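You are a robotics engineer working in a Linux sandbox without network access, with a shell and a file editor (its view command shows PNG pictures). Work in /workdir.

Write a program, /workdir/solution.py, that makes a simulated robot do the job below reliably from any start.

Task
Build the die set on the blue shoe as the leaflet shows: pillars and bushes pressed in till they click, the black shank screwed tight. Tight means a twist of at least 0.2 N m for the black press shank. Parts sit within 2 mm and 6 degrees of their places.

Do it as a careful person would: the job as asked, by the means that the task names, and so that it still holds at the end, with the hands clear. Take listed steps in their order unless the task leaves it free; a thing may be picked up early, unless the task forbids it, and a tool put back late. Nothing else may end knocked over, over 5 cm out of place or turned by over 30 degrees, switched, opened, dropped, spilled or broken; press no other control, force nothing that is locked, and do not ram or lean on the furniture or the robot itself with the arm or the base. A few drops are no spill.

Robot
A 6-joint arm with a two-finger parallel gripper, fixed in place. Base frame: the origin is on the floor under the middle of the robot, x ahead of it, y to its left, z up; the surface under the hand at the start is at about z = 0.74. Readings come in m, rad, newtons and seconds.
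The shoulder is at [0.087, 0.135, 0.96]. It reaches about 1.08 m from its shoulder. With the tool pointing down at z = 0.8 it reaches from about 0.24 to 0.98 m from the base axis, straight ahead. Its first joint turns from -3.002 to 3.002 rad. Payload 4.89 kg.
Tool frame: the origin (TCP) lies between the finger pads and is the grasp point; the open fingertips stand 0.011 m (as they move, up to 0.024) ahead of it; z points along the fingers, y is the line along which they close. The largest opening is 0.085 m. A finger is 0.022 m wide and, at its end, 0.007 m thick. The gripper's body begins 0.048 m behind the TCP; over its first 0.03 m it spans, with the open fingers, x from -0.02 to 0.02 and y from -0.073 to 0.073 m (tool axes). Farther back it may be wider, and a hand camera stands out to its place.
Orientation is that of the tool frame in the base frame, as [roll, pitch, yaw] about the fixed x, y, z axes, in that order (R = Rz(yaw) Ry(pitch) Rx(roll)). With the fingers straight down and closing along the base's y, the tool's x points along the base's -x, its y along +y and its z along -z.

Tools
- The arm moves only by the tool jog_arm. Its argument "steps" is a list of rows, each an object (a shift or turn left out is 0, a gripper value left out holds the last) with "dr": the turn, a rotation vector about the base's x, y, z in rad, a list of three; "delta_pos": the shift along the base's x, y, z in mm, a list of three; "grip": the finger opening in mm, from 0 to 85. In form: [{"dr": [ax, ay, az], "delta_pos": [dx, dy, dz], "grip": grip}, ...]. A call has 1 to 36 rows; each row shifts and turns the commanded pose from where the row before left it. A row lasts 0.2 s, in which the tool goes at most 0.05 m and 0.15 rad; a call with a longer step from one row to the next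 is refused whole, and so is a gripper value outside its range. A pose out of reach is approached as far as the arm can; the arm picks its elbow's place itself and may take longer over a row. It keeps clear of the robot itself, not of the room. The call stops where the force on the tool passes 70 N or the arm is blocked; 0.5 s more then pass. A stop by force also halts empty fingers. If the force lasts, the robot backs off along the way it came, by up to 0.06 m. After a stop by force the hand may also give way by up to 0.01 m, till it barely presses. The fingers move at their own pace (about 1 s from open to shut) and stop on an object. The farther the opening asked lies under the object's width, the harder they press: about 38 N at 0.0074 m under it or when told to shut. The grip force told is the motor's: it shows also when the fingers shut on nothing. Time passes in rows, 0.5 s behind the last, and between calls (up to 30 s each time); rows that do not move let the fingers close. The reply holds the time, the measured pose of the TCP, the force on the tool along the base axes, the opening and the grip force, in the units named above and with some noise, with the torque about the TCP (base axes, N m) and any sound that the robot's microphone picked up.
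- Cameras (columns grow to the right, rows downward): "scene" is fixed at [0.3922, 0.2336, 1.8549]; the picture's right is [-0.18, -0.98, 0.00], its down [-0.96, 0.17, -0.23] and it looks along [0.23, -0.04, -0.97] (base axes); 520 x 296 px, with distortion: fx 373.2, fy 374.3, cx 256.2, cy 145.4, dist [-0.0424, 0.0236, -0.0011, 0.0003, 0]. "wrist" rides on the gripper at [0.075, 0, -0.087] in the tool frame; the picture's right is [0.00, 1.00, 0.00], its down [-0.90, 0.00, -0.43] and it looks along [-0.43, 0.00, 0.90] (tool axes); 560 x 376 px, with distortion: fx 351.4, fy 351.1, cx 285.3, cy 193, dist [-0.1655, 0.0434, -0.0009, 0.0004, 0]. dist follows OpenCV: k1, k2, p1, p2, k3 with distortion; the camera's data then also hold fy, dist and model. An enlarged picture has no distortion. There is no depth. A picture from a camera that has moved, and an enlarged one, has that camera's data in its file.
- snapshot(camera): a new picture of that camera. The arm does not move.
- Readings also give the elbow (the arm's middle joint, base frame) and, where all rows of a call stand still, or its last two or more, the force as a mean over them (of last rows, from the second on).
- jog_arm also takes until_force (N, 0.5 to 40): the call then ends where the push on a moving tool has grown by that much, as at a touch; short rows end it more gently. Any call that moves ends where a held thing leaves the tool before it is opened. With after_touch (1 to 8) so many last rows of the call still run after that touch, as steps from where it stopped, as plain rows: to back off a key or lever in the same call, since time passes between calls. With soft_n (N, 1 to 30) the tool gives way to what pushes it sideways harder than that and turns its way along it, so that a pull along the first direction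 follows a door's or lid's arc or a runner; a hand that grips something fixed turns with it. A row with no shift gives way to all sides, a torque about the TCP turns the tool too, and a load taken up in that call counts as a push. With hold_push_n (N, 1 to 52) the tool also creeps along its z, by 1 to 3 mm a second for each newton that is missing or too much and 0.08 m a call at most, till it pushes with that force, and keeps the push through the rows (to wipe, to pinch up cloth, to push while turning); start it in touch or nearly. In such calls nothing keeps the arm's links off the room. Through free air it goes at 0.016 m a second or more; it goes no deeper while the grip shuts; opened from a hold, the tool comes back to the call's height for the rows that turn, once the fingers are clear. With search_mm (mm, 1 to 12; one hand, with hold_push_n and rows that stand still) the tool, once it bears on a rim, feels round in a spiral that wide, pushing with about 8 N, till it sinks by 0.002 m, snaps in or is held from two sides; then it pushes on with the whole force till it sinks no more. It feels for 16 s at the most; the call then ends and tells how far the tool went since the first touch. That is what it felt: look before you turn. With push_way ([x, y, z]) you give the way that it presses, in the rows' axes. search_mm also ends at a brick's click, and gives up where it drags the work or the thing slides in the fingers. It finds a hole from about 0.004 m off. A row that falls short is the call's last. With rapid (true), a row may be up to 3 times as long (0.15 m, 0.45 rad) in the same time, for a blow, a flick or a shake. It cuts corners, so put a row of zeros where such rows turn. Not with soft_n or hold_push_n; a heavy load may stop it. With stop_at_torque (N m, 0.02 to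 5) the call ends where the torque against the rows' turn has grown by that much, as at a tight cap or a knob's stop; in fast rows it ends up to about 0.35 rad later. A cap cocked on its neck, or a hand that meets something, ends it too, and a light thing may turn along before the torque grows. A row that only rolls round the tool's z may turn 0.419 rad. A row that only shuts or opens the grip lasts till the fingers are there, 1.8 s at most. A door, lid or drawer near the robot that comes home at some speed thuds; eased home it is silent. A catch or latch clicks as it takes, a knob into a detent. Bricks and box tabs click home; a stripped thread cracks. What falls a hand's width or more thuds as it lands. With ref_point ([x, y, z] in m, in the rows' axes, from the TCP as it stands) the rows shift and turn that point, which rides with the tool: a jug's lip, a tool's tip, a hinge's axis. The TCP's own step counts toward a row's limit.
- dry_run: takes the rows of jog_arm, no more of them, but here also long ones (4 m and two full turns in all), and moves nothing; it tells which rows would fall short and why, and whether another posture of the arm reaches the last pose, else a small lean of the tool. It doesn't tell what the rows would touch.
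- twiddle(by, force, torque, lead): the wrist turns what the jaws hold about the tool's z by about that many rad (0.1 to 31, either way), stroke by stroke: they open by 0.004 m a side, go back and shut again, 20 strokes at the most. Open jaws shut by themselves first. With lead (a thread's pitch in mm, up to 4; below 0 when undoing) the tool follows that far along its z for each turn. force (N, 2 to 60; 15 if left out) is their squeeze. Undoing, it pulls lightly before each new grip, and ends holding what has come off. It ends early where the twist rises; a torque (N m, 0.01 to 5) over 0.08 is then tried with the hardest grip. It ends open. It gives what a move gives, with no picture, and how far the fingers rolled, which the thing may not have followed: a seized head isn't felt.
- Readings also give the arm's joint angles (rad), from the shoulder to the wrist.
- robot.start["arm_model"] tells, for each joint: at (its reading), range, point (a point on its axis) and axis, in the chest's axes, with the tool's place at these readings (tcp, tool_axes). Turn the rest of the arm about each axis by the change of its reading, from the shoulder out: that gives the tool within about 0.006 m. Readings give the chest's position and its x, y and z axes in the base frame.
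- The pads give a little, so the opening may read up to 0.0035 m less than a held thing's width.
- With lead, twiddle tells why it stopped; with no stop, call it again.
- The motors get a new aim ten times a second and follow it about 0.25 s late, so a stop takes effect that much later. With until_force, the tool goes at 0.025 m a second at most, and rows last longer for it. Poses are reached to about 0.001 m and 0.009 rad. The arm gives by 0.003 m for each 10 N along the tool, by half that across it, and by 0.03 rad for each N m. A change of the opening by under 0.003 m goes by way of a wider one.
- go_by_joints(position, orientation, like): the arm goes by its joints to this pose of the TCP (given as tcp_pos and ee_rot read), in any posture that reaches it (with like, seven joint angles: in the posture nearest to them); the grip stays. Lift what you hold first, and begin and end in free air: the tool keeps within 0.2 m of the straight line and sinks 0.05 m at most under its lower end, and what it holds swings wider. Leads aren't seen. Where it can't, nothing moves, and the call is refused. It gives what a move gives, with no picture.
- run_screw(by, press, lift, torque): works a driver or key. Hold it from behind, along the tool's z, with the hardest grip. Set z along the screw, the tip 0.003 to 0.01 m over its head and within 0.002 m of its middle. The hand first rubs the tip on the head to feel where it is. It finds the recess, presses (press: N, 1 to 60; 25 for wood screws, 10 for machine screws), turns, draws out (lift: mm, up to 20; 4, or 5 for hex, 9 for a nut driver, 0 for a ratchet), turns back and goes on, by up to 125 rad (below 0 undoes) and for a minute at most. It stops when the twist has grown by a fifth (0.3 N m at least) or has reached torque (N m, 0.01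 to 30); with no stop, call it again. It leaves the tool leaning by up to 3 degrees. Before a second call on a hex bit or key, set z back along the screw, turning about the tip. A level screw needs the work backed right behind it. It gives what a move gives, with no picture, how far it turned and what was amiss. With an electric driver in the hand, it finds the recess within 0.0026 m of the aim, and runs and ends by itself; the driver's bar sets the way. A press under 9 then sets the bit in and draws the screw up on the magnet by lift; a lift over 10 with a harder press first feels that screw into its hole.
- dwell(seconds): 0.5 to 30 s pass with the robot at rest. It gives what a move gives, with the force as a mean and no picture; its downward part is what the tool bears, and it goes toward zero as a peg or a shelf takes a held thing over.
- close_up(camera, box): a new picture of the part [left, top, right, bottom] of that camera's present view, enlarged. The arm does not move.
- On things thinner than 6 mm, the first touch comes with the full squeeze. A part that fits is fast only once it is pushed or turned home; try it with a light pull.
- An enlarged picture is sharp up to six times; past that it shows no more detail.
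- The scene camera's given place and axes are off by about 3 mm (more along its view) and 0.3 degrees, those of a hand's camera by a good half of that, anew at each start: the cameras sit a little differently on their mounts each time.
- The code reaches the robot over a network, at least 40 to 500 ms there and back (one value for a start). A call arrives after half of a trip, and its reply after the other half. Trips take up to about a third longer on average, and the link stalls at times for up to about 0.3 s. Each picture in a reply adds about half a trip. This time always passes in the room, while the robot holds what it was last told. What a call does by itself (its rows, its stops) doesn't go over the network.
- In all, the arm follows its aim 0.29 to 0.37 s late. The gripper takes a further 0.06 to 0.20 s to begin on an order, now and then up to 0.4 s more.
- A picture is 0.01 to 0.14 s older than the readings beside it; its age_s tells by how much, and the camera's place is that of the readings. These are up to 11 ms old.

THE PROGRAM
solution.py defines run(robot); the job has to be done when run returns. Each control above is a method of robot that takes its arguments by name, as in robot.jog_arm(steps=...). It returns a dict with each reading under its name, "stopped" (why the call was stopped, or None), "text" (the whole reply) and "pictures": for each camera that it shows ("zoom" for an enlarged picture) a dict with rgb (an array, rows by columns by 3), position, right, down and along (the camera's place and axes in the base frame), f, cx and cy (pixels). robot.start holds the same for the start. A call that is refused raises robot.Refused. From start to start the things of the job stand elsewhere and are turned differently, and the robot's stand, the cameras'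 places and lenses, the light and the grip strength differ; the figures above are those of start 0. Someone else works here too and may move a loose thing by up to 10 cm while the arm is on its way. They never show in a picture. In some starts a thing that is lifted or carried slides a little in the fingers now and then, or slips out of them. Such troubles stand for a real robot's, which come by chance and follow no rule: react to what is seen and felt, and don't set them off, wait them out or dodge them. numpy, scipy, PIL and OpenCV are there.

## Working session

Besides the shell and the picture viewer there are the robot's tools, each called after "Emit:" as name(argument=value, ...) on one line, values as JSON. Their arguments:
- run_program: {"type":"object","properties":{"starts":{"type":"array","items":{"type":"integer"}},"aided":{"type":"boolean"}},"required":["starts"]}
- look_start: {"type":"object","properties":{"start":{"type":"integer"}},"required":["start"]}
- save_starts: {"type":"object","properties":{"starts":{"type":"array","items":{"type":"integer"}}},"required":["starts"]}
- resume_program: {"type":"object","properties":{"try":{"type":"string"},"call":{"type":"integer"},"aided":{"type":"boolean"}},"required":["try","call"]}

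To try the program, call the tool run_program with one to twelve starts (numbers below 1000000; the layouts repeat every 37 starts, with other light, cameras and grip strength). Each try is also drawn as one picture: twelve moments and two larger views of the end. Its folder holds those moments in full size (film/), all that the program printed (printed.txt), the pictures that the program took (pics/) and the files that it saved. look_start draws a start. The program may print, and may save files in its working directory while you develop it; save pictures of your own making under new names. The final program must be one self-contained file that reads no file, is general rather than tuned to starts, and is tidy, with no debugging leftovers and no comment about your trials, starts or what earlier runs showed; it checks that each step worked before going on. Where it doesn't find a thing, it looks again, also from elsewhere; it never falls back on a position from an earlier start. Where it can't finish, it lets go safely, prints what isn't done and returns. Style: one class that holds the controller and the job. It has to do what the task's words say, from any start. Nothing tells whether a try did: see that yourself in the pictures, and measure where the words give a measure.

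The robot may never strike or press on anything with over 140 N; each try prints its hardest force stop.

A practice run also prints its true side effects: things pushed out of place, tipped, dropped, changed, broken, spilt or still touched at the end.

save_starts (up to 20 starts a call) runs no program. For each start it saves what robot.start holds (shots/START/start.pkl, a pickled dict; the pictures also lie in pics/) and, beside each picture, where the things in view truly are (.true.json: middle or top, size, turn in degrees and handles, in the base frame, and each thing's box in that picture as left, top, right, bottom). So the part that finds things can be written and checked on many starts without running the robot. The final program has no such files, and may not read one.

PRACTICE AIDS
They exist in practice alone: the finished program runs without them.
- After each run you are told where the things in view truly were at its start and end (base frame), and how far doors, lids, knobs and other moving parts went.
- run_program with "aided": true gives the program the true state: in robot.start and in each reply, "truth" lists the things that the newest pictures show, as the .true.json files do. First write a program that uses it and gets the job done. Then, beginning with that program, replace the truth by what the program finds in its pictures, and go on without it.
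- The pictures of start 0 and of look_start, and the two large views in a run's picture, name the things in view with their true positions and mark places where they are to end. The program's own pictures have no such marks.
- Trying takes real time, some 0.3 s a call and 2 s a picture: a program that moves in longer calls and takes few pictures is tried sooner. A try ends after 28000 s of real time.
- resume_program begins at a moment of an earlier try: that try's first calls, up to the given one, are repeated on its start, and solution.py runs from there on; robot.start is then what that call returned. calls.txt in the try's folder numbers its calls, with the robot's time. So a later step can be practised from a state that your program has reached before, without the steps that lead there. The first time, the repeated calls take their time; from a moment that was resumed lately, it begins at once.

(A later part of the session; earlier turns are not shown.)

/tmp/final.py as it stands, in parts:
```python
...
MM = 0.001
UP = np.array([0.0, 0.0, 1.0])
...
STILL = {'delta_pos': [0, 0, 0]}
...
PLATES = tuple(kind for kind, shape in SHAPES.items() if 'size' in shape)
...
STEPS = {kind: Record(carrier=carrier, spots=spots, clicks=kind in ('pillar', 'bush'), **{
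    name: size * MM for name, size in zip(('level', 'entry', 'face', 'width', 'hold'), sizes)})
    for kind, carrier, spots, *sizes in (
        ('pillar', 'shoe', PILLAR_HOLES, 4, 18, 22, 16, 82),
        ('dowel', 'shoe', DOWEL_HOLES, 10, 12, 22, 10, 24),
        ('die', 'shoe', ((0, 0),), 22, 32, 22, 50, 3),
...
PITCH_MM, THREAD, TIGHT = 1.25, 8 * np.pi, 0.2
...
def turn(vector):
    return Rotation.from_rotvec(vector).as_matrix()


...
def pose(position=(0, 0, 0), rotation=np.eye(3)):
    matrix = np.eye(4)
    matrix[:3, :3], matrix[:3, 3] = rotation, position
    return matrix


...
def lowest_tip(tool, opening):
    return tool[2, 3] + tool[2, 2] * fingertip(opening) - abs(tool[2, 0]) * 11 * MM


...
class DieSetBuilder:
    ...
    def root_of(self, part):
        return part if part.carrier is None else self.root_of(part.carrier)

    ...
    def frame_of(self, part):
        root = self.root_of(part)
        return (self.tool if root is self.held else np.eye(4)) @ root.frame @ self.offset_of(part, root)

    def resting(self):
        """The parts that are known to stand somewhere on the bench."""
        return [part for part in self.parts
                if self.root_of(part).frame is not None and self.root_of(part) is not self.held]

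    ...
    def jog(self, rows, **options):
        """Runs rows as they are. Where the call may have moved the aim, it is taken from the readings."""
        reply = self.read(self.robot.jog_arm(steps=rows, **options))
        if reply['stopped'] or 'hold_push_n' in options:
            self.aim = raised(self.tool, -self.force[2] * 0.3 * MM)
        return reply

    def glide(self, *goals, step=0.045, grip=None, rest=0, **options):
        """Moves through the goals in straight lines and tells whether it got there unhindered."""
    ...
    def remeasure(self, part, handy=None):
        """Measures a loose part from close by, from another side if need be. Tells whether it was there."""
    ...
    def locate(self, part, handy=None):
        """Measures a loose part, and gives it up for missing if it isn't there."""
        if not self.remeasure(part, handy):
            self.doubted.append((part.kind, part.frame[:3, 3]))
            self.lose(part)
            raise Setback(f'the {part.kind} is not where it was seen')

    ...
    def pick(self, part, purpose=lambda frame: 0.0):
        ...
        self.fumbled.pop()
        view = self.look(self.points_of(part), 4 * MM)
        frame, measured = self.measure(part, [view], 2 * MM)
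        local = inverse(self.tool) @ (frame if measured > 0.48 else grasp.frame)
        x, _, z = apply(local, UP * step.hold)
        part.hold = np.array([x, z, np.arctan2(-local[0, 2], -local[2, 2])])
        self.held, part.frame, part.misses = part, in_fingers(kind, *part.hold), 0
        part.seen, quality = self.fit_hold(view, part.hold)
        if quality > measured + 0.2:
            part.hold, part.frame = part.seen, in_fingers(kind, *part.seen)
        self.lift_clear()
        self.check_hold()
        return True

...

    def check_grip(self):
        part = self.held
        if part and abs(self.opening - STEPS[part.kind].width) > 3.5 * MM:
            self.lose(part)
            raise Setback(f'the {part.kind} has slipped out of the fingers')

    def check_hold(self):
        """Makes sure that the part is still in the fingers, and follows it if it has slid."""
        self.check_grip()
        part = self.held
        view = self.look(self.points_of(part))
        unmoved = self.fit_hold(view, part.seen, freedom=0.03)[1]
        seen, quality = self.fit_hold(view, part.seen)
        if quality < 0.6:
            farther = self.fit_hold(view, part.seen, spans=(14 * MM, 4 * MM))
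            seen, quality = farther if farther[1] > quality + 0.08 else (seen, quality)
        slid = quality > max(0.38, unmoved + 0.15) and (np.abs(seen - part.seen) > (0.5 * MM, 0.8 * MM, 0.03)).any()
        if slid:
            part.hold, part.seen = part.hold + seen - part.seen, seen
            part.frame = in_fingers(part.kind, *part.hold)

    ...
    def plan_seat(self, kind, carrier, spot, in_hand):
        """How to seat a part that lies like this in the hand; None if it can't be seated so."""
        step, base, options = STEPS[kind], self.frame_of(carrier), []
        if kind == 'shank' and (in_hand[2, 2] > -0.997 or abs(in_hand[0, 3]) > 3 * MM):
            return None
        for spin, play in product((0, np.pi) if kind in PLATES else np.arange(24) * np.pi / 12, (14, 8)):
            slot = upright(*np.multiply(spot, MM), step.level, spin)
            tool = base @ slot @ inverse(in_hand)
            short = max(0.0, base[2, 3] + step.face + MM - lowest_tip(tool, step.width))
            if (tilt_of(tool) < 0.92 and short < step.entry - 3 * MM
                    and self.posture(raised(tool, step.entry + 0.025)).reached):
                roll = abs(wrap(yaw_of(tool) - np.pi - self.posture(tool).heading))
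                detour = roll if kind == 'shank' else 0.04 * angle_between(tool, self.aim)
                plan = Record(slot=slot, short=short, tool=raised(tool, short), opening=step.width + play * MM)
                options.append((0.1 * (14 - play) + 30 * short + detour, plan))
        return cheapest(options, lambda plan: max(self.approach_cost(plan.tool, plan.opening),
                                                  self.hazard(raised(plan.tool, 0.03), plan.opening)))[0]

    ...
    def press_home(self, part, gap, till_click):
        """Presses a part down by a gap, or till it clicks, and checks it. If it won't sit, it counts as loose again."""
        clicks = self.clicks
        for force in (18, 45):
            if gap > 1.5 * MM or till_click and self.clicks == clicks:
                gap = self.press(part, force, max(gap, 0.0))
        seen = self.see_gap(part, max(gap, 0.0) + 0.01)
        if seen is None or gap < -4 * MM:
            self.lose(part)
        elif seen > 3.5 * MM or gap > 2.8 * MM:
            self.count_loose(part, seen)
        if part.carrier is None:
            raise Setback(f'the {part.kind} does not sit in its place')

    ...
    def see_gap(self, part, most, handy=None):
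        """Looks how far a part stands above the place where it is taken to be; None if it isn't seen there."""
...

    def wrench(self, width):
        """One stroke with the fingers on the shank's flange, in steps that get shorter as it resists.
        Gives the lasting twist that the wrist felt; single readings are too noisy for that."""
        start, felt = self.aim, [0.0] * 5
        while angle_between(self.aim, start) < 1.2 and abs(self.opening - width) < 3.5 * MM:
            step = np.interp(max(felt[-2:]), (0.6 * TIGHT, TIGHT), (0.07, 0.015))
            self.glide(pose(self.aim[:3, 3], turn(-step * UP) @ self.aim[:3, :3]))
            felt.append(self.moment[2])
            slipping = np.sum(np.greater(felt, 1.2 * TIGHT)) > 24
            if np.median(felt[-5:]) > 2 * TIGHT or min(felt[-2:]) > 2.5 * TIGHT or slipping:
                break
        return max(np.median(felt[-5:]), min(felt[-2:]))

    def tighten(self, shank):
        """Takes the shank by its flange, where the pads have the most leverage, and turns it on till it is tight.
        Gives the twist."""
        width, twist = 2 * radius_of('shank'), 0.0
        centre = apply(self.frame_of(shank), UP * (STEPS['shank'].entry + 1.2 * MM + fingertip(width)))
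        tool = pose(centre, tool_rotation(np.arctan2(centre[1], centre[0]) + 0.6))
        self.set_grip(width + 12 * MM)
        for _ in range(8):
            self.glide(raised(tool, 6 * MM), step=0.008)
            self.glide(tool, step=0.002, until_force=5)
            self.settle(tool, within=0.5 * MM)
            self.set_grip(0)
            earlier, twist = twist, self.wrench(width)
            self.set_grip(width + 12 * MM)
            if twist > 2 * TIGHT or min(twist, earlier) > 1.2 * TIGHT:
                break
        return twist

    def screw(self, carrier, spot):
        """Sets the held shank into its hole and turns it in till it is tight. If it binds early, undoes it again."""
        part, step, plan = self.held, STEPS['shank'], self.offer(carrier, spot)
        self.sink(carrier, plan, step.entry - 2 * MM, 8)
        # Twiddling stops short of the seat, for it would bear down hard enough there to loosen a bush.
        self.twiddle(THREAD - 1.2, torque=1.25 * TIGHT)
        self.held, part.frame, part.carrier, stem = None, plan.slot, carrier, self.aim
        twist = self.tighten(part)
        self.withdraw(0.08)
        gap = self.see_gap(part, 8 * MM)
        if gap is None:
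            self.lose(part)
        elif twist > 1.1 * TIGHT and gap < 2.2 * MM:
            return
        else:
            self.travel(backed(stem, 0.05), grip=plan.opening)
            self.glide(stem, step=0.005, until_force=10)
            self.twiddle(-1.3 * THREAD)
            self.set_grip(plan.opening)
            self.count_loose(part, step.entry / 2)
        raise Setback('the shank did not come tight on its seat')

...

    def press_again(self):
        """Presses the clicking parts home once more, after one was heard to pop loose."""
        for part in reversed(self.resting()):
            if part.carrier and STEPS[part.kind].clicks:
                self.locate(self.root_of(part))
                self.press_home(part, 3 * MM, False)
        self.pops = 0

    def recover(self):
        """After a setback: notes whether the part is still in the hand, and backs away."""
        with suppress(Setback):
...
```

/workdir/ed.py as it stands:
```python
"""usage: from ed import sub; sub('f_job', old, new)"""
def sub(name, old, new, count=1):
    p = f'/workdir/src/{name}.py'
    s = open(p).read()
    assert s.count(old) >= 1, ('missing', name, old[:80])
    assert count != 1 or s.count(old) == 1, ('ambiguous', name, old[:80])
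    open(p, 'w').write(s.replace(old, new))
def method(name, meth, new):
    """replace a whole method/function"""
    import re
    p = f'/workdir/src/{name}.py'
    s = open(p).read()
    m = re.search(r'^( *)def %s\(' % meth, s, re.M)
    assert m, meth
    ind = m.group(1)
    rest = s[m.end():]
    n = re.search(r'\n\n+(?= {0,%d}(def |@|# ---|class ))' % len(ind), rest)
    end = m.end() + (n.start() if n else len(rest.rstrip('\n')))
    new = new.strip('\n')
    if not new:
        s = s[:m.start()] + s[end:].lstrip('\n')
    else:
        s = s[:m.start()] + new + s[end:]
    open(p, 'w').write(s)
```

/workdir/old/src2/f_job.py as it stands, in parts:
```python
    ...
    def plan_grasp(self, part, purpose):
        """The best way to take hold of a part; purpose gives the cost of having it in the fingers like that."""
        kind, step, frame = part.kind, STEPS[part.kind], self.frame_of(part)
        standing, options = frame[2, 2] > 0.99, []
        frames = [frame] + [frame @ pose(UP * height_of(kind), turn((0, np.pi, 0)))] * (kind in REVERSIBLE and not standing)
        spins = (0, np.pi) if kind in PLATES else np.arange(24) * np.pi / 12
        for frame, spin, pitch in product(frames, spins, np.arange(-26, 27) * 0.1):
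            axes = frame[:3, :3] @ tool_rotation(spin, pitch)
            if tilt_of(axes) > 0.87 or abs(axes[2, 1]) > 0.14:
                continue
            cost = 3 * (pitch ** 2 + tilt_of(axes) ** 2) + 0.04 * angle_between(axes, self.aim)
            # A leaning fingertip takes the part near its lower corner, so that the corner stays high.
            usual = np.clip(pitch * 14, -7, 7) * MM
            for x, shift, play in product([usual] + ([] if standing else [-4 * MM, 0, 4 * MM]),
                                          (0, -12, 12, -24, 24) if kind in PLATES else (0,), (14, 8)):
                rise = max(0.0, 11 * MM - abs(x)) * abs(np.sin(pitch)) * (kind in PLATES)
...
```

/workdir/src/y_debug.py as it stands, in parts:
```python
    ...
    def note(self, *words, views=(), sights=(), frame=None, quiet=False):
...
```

Emit:
resume_program(try="031_start40", call=476, aided=true)

```text
start 40: the program ran to its end; ended at 1524 s after 200 calls; force stops 0; side effects: top shoe is still touched; picture: runs/039_start40/film.png
truly, at the start (base frame, m): blue die shoe middle [0.665, 0.127, 0.751], turned 179.0 degrees; black die plate middle [0.828, 0.503, 0.747], turned -97.0 degrees; brass stripper plate middle [0.716, 0.513, 0.746], turned -96.0 degrees; aluminium top shoe middle [0.659, 0.01, 0.749], turned 166.0 degrees; round die insert middle [0.779, -0.29, 0.747], turned -4.0 degrees; green die spring middle [0.653, 0.28, 0.765], turned 43.0 degrees; headed punch middle [0.734, 0.221, 0.765], turned 56.0 degrees; round die insert middle [0.592, -0.079, 0.747], turned -138.0 degrees; green die spring middle [0.564, 0.336, 0.765], turned -60.0 degrees; headed punch middle [0.781, 0.031, 0.765], turned 84.0 degrees; guide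 pillar middle [0.916, 0.268, 0.806], turned -96.0 degrees; guide pillar middle [0.911, 0.222, 0.806], turned -96.0 degrees; bronze guide bush middle [0.874, -0.003, 0.753], turned 37.0 degrees; bronze guide bush middle [0.975, -0.099, 0.753], turned -75.0 degrees; black press shank middle [0.847, -0.106, 0.758], turned 85.0 degrees; short beech block middle [0.743, -0.146, 0.754], turned -106.0 degrees
truly, at the end (base frame, m): blue die shoe middle [0.664, 0.127, 0.751], turned 179.0 degrees; black die plate middle [0.663, 0.127, 0.769], turned 179.0 degrees; brass stripper plate middle [0.663, 0.126, 0.782], turned 179.0 degrees; aluminium top shoe middle [0.663, 0.128, 0.854], turned 179.0 degrees; green die spring middle [0.597, 0.128, 0.787], turned 41.0 degrees; headed punch middle [0.734, 0.221, 0.765], turned 56.0 degrees; green die spring middle [0.729, 0.126, 0.787], turned -61.0 degrees; headed punch middle [0.781, 0.031, 0.765], turned 84.0 degrees; guide pillar middle [0.598, 0.128, 0.8], turned -96.0 degrees; guide pillar middle [0.73, 0.126, 0.8], turned -97.0 degrees; bronze guide bush middle [0.729, 0.127, 0.863], turned 49.0 degrees; bronze guide bush middle [0.597, 0.129, 0.86], turned -17.0 degrees; black press shank middle [0.847, -0.106, 0.758], turned 85.0 degrees; drilled beech block middle [0.909, 0.2, 0.754], turned -95.0 degrees; short beech block middle [0.743, -0.146, 0.754], turned -106.0 degrees; leaflet middle [1.081, 0.178, 0.873], turned -87.0 degrees
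soft down 1 ['heard: pop'] [-3.138, -0.037, 3.124] [0.2, -3.3, -2.5]
unload 4 ['heard: pop'] [-3.129, -0.053, 3.126] [2.7, -2.7, -6.8]
soft [1.3 3.  3.8 4.7] [0.664, 0.1273, 0.8725] [-3.135, 0.012, 3.127]
plain [ 4.3  5.9  7.2 10.8] [0.6621, 0.1284, 0.8693] [-3.113, 0.047, 3.126]
```

```bash
cd /workdir && cat > solution.py <<'EOF'
import numpy as np, re
def run(robot):
    S=[{'delta_pos':[0,0,0]}]
    r=robot.start
    free=np.array([0.0,0.0,-4.8,0.0])
    for tag, gain, dz in (('B2',0.15,2),('B3',0.1,3),('open',0,2), ('B2',0.25,2)):
        F=[]
        for k in range(4):
            for sign in (-1,1):
                for n in range(40):
                    z=r['tcp_pos'][2]
                    if (z<0.8385 if sign<0 else z>0.871): break
                    f=np.r_[r.get('mean force', r['force']), r['moment'][2]]-free
                    side=np.clip(gain*f[:2],-0.4,0.4)*(np.hypot(*f[:2])>0.5)
                    yaw=np.clip(0.04*f[3],-0.005,0.005)*(abs(f[3])>0.08)*(gain>0)
                    r=robot.jog_arm(steps=[{'delta_pos':[side[0]/2,side[1]/2,sign*dz/2],'dr':[0,0,yaw/2]}]*2+S*2)
                    F.append(np.hypot(*r.get('mean force', r['force'])[:2]))
                    if 'heard' in r['text']: print(tag, sign, k, re.findall('heard:.*', r['text']), r['ee_rot'], r['force'])
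        print(tag, gain, len(F), np.round(np.percentile(F,(50,75,90,100)),1), r['tcp_pos'], r['ee_rot'])
EOF
```

```text
(no output)
```

Emit:
resume_program(try="031_start40", call=476, aided=true)

```text
start 40: the program ran to its end; ended at 1479 s after 517 calls; force stops 0; side effects: top shoe is still touched; picture: runs/040_start40/film.png
truly, at the start (base frame, m): blue die shoe middle [0.665, 0.127, 0.751], turned 179.0 degrees; black die plate middle [0.828, 0.503, 0.747], turned -97.0 degrees; brass stripper plate middle [0.716, 0.513, 0.746], turned -96.0 degrees; aluminium top shoe middle [0.659, 0.01, 0.749], turned 166.0 degrees; round die insert middle [0.779, -0.29, 0.747], turned -4.0 degrees; green die spring middle [0.653, 0.28, 0.765], turned 43.0 degrees; headed punch middle [0.734, 0.221, 0.765], turned 56.0 degrees; round die insert middle [0.592, -0.079, 0.747], turned -138.0 degrees; green die spring middle [0.564, 0.336, 0.765], turned -60.0 degrees; headed punch middle [0.781, 0.031, 0.765], turned 84.0 degrees; guide pillar middle [0.916, 0.268, 0.806], turned -96.0 degrees; guide pillar middle [0.911, 0.222, 0.806], turned -96.0 degrees; bronze guide bush middle [0.874, -0.003, 0.753], turned 37.0 degrees; bronze guide bush middle [0.975, -0.099, 0.753], turned -75.0 degrees; black press shank middle [0.847, -0.106, 0.758], turned 85.0 degrees; short beech block middle [0.743, -0.146, 0.754], turned -106.0 degrees
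truly, at the end (base frame, m): blue die shoe middle [0.664, 0.127, 0.751], turned 179.0 degrees; black die plate middle [0.664, 0.126, 0.769], turned 179.0 degrees; brass stripper plate middle [0.664, 0.126, 0.782], turned 179.0 degrees; aluminium top shoe middle [0.664, 0.126, 0.857], turned 179.0 degrees; green die spring middle [0.598, 0.127, 0.787], turned 41.0 degrees; headed punch middle [0.734, 0.221, 0.765], turned 56.0 degrees; green die spring middle [0.73, 0.125, 0.787], turned -61.0 degrees; headed punch middle [0.781, 0.031, 0.765], turned 84.0 degrees; guide pillar middle [0.598, 0.128, 0.8], turned -96.0 degrees; guide pillar middle [0.73, 0.126, 0.8], turned -97.0 degrees; bronze guide bush middle [0.73, 0.125, 0.864], turned 52.0 degrees; bronze guide bush middle [0.598, 0.127, 0.863], turned -15.0 degrees; black press shank middle [0.847, -0.106, 0.758], turned 85.0 degrees; drilled beech block middle [0.909, 0.2, 0.754], turned -95.0 degrees; short beech block middle [0.743, -0.146, 0.754], turned -106.0 degrees; leaflet middle [1.081, 0.178, 0.873], turned -87.0 degrees
B2 0.15 139 [0.8 1.9 2.6 4.3] [0.6635, 0.1266, 0.8715] [-3.14, 0.002, 3.127]
B3 0.1 99 [0.6 1.1 2.6 4.5] [0.6641, 0.1267, 0.8745] [-3.14, 0.0, 3.128]
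open 0 140 [0.8 1.9 2.9 4.1] [0.6642, 0.1266, 0.8712] [-3.14, 0.002, 3.128]
B2 0.25 139 [0.7 1.5 2.5 3.4] [0.6633, 0.1264, 0.8724] [3.141, 0.004, 3.128]
```

```bash
cd /workdir && ./mk && grep -n "def ease_in" -A48 src/f_job.py
```

```text
1884 solution.py
334:    def ease_in(self, carrier, plan, gap):
335-        """Lowers the held part to a gap in steps so short that it barely presses, giving way to what it meets."""
336-        self.jog([STILL] * 4)
337-        free = np.r_[self.force, self.moment[2]]
338-        for _ in range(45):
339-            if self.gap(carrier, plan) < gap:
340-                break
341-            *aside, push, twist = np.r_[self.force, self.moment[2]] - free
342-            shift = np.r_[np.clip(np.multiply(aside, 0.25), -0.4, 0.4) * (np.hypot(*aside) > 0.5),
343-                          np.interp(push, (0.7, 2.5, 5), (-0.6, -0.1, 0.3))] * MM
344-            yaw = np.clip(0.04 * twist, -0.005, 0.005) * (abs(twist) > 0.06)
345-            self.note('  ease', self.frame_of(self.held)[:3, 3] / MM, np.r_[aside, push], twist, self.pops, quiet=abs(push) < 0.7 and np.hypot(*aside) < 0.5)  #D
346-            self.glide(pose(self.aim[:3, 3] + shift, turn(UP * yaw) @ self.aim[:3, :3]), rest=4)
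347-
348-    def sink(self, carrier, plan, allowed, force):
349-        """Lowers the held part into its place and pushes it on, feeling for the hole if it bears on a rim.
350-        Gives the gap that is left, and whether it had to feel."""
351-        part, searches = self.held, 0
352-        for _ in range(5):
353-            depth = self.gap(carrier, plan) - plan.short + 3 * MM
354-            self.glide(raised(self.aim, -depth), step=0.004, until_force=force / 2)
355-            self.push_down(force)
356-            self.say('pushed')  #D
357-            if self.gap(carrier, plan) > allowed and self.force[2] > force / 3:
358-                self.push_down(force + 4, search_mm=3)
359-                self.say('searched')  #D
360-                searches += 1
361-            if self.gap(carrier, plan) <= allowed or searches and self.force[2] > force / 3:
362-                break
363-        self.check_hold()
364-        gap = self.gap(carrier, plan)
365-        if gap > allowed:
366-            part.misses += 1
367-            raise Setback(f'the {part.kind} stopped {gap / MM:.0f} mm above its seat')
368-        return gap, searches > 0
369-
370-    def seat(self, carrier, spot):
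371-        """Puts the held part in its place."""
372-        part, step, clicks = self.held, STEPS[self.held.kind], self.clicks
373-        plan = self.offer(carrier, spot)
374-        if len(self.family(part)) > 1:
375-            self.ease_in(carrier, plan, step.entry - 6 * MM)
376-        allowed = min(plan.short + 5 * MM, step.entry - 3 * MM)
377-        gap, searched = self.sink(carrier, plan, allowed, 14 if step.clicks else 9)
378-        self.let_go(plan.opening, plan.slot, carrier)
379-        if searched:
380-            # Feeling for the hole may have pushed the carrier along.
381-            self.remeasure(self.root_of(carrier))
382-        self.press_home(part, max(gap, 0.0), step.clicks and self.clicks == clicks)
```

```bash
cd /workdir && awk '$2>492 && $2<502' runs/031_start43/calls.txt; cat > solution.py <<'EOF'
import time
def run(robot):
    print('START', robot.start['text'][-200:].replace('\n',' | '))
    t=time.process_time()
    while time.process_time()-t<0.1: pass
    r=robot.close_up(camera='wrist', box=[200,150,360,260])
    print('ZOOM', list(r), r['text'].replace('\n',' | '))
    r=robot.snapshot(camera='wrist')
    print('SNAP', list(r), r['text'].replace('\n',' | '))
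    r=robot.jog_arm(steps=[{'delta_pos':[0,0,0]}])
    print('JOG', list(r), r['text'][-200:].replace('\n',' | '))
EOF
```

```text
373 492.2 s jog_arm
374 493.1 s jog_arm
375 494.0 s jog_arm
376 495.7 s jog_arm
377 498.0 s jog_arm
378 498.1 s close_up
379 499.1 s jog_arm
380 501.4 s jog_arm
```

Emit:
resume_program(try="031_start43", call=377, aided=true)

```text
start 43: the program ran to its end; ended at 499 s after 3 calls; force stops 0; side effects: top shoe is still touched; guide bush is still touched; picture: runs/041_start43/film.png
truly, at the start (base frame, m): blue die shoe middle [0.582, 0.063, 0.751], turned -21.0 degrees; black die plate middle [0.69, 0.251, 0.747], turned 97.0 degrees; brass stripper plate middle [0.661, -0.227, 0.746], turned 80.0 degrees; aluminium top shoe middle [0.793, -0.442, 0.749], turned -176.0 degrees; round die insert middle [0.539, -0.51, 0.747], turned 157.0 degrees; green die spring middle [0.779, 0.364, 0.765], turned 22.0 degrees; round die insert middle [0.663, -0.14, 0.747], turned -70.0 degrees; green die spring middle [0.721, 0.402, 0.765], turned 77.0 degrees; headed punch middle [0.58, -0.329, 0.765], turned -78.0 degrees; guide pillar middle [0.809, 0.224, 0.806], turned -74.0 degrees; guide pillar middle [0.821, 0.18, 0.806], turned -74.0 degrees; bronze guide bush middle [0.788, -0.527, 0.753], turned -133.0 degrees; bronze guide bush middle [0.515, -0.255, 0.753], turned -178.0 degrees; black press shank middle [0.738, -0.076, 0.766], turned 79.0 degrees; inner ring middle [0.677, -0.635, 0.756], turned -90.0 degrees
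truly, at the end (base frame, m): blue die shoe middle [0.582, 0.063, 0.751], turned -21.0 degrees; brass stripper plate middle [0.582, 0.064, 0.782], turned -20.0 degrees; aluminium top shoe middle [0.793, -0.442, 0.749], turned -176.0 degrees; green die spring middle [0.52, 0.087, 0.787], turned -165.0 degrees; green die spring middle [0.644, 0.041, 0.787], turned 90.0 degrees; headed punch middle [0.58, -0.329, 0.765], turned -78.0 degrees; guide pillar middle [0.644, 0.04, 0.8], turned -80.0 degrees; guide pillar middle [0.52, 0.087, 0.8], turned -80.0 degrees; bronze guide bush middle [0.788, -0.527, 0.753], turned -133.0 degrees; bronze guide bush middle [0.727, -0.447, 0.755], turned -142.0 degrees; black press shank middle [0.738, -0.076, 0.766], turned 79.0 degrees; short beech block middle [0.767, -0.295, 0.754], turned -90.0 degrees; inner ring middle [0.677, -0.635, 0.756], turned -90.0 degrees; brass cage middle [0.767, -0.65, 0.752], turned -90.0 degrees; outer ring middle [0.697, -0.735, 0.754], turned -90.0 degrees
START 3143, -0.235, 1.2058] | joints allow a turn about the tool's z of: [0.873, -5.061] | chest position: [-0.0005, 0.0002, 0.9599] | chest axes: [[1.0, 0.0, 0.0004], [0.0, 1.0, -0.0003], [-0.0004, 0.0003, 1.0]]
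ZOOM ['stopped', 'text', '3.36 times; it has an f, cx and cy of its own', 'truth', 'pictures'] 3.36 times; it has an f, cx and cy of its own
SNAP ['stopped', 'text', 'taken', 'truth', 'pictures'] taken
JOG ['stopped', 'text', 'clock', 'tcp_pos', 'ee_rot', 'force', 'mean force', 'moment', 'opening', 'grip_force', 'joint angles', 'elbow', "joints allow a turn about the tool's z of", 'chest position', 'chest axes', 'truth', 'pictures'] 3143, -0.235, 1.2058] | joints allow a turn about the tool's z of: [0.873, -5.061] | chest position: [-0.0005, 0.0002, 0.9599] | chest axes: [[1.0, 0.0, 0.0004], [0.0, 1.0, -0.0003], [-0.0004, 0.0003, 1.0]]
```

```bash
cd /workdir && PYTHONPATH=. python3 - <<'EOF'
from ed import sub, method
method('f_job', 'ease_in', '''
    def ease_in(self, carrier, plan):
        """Lowers the held plate along its guides in steps so short that it barely presses, giving way to what it
        meets; a light push from the side would loosen its bushes."""
        self.jog([STILL] * 4)
        free = np.r_[self.force, self.moment[2]]
        for _ in range(80):
            gap = self.gap(carrier, plan)
            *aside, push, twist = np.r_[self.force, self.moment[2]] - free
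            if gap < (2.5 if push > 2.5 else 1) * MM:
                break
            threaded = gap < STEPS[self.held.kind].entry - 6 * MM
            pace = np.clip(gap / MM / 2, 1, 2.5) if threaded else 0.6
            shift = np.r_[np.clip(np.multiply(aside, 0.25), -0.4, 0.4) * (np.hypot(*aside) > 0.5),
                          np.interp(push, (0.7, 2.5, 5), (-pace, -pace / 6, 0.3))] * MM
            yaw = np.clip(0.04 * twist, -0.005, 0.005) * (abs(twist) > 0.06)
            self.note('  ease', self.frame_of(self.held)[:3, 3] / MM, np.r_[aside, push], twist, self.pops, quiet=abs(push) < 1.5 and np.hypot(*aside) < 1.5)  #D
            self.glide(pose(self.aim[:3, 3] + shift, turn(UP * yaw) @ self.aim[:3, :3]), step=0.0013, rest=4)
        self.say('eased %d' % _)  #D
''')
sub('f_job', "self.ease_in(carrier, plan, step.entry - 6 * MM)", "self.ease_in(carrier, plan)")
sub('f_job', '''        for _ in range(5):
            depth = self.gap(carrier, plan) - plan.short + 3 * MM
''', '''        for _ in range(5):
            if self.gap(carrier, plan) <= allowed or searches and self.force[2] > force / 3:
                break
            depth = self.gap(carrier, plan) - plan.short + 3 * MM
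''')
sub('f_job', '''                searches += 1
            if self.gap(carrier, plan) <= allowed or searches and self.force[2] > force / 3:
                break
''', '''                searches += 1
''')
# the twist: short steps where the stroke before already met resistance
sub('f_job', '''    def wrench(self, width):
        """One stroke with the fingers on the shank's flange, in steps that get shorter as it resists.
        Gives the lasting twist that the wrist felt; single readings are too noisy for that."""
''', '''    def wrench(self, width, earlier):
        """One stroke with the fingers on the shank's flange, in steps that get shorter as it resists, or did so in
        the earlier stroke. Gives the lasting twist that the wrist felt; single readings are too noisy for that."""
''')
sub('f_job', "step = np.interp(max(felt[-2:]), (0.6 * TIGHT, TIGHT), (0.07, 0.015))", "step = np.interp(max(*felt[-2:], earlier), (0.6 * TIGHT, TIGHT), (0.07, 0.015))")
sub('f_job', "earlier, twist = twist, self.wrench(width)", "earlier, twist = twist, self.wrench(width, twist)")
# slides
sub('f_job', '''    def check_grip(self):''', '''    def differs(self, seen, hold):
        """Whether a fit of the held part differs from a hold by more than its noise, which is large for a coil."""
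        noise = np.array([0.5 * MM, 0.8 * MM, 0.03]) * (5 if self.held.kind == 'spring' else 1)
        return (np.abs(seen - hold) > noise).any()

    def check_grip(self):''')
sub('f_job', "if quality > measured + 0.2:", "if quality > measured + 0.2 and self.differs(part.seen, part.hold):")
sub('f_job', "(np.abs(seen - part.seen) > (0.5 * MM, 0.8 * MM, 0.03)).any()", "self.differs(seen, part.seen)")
# a part may be let go a little higher where the hand has no room lower down
sub('f_job', '''        for spin, play in product((0, np.pi) if kind in PLATES else np.arange(24) * np.pi / 12, (14, 8)):
''', '''        spins = (0, np.pi) if kind in PLATES else np.arange(24) * np.pi / 12
        for spin, play, sooner in product(spins, (14, 8), (0, 4 * MM) if kind == 'spring' else (0,)):
''')
sub('f_job', "short = max(0.0, base[2, 3] + step.face + MM - lowest_tip(tool, step.width))", "short = sooner + max(0.0, base[2, 3] + step.face + MM - lowest_tip(tool, step.width))")
sub('f_job', "options.append((0.1 * (14 - play) + 30 * short + detour, plan))", "options.append((0.1 * (14 - play) + 30 * short + 2 * (sooner > 0) + detour, plan))")
# pressing may push a light carrier along
sub('f_job', '''        seen = self.see_gap(part, max(gap, 0.0) + 0.01)
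        if seen is None or gap < -4 * MM:''', '''        most = max(gap, 0.0) + 0.01
        seen = self.see_gap(part, most)
        if seen is None and self.remeasure(self.root_of(part)):
            seen = self.see_gap(part, most)
        if seen is None or gap < -4 * MM:''')
method('f_job', 'press_again', '''
    def press_again(self):
        """Presses the clicking parts home once more, for one may have popped loose."""
        pops = self.pops
        for part in reversed(self.resting()):
            if part.carrier and STEPS[part.kind].clicks:
                self.locate(self.root_of(part))
                self.press_home(part, 3 * MM, False)
        self.pops -= pops
''')
sub('f_job', '''        elif twist > 1.1 * TIGHT and gap < 2.2 * MM:
            return
''', '''        elif twist > 1.1 * TIGHT and gap < 2.2 * MM:
            # The twist bears on bushes and pillars, and a pop may go unheard.
            self.pops += 1
            return
''')
EOF
sed -i 's/self\.pops/self.loosened/g; s/pops = self.loosened/loosened = self.loosened/; s/self.loosened -= pops/self.loosened -= loosened/' src/{d_class,f_job}.py; grep -n "loosened\|pops" src/{d_class,f_job}.py | cut -c1-140; ./mkfinal /tmp/final.py; ./mk
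```

```text
src/d_class.py:20:        self.clicks = self.loosened = 0
src/d_class.py:110:        self.loosened += 'pop' in heard
src/f_job.py:355:            self.note('  ease', self.frame_of(self.held)[:3, 3] / MM, np.r_[aside, push], twist, self.loosened, quiet=abs(p
src/f_job.py:472:        self.note('twist', angle_between(self.aim, start), np.array(felt[5:]).round(2) * 100, self.force, self.loosened)  #
src/f_job.py:508:            self.loosened += 1
src/f_job.py:557:        loosened = self.loosened
src/f_job.py:562:        self.loosened -= loosened
src/f_job.py:579:        while self.open_places() or self.loosened:
src/f_job.py:583:                if self.loosened and level and self.held is None:
1828 /tmp/final.py
unused def __init__
attrs never read set()
undefined set()
self attrs undefined set()
1901 solution.py
```

```bash
cd /workdir && cp solution.py old/sol_042.py
```

```text
(no output)
```

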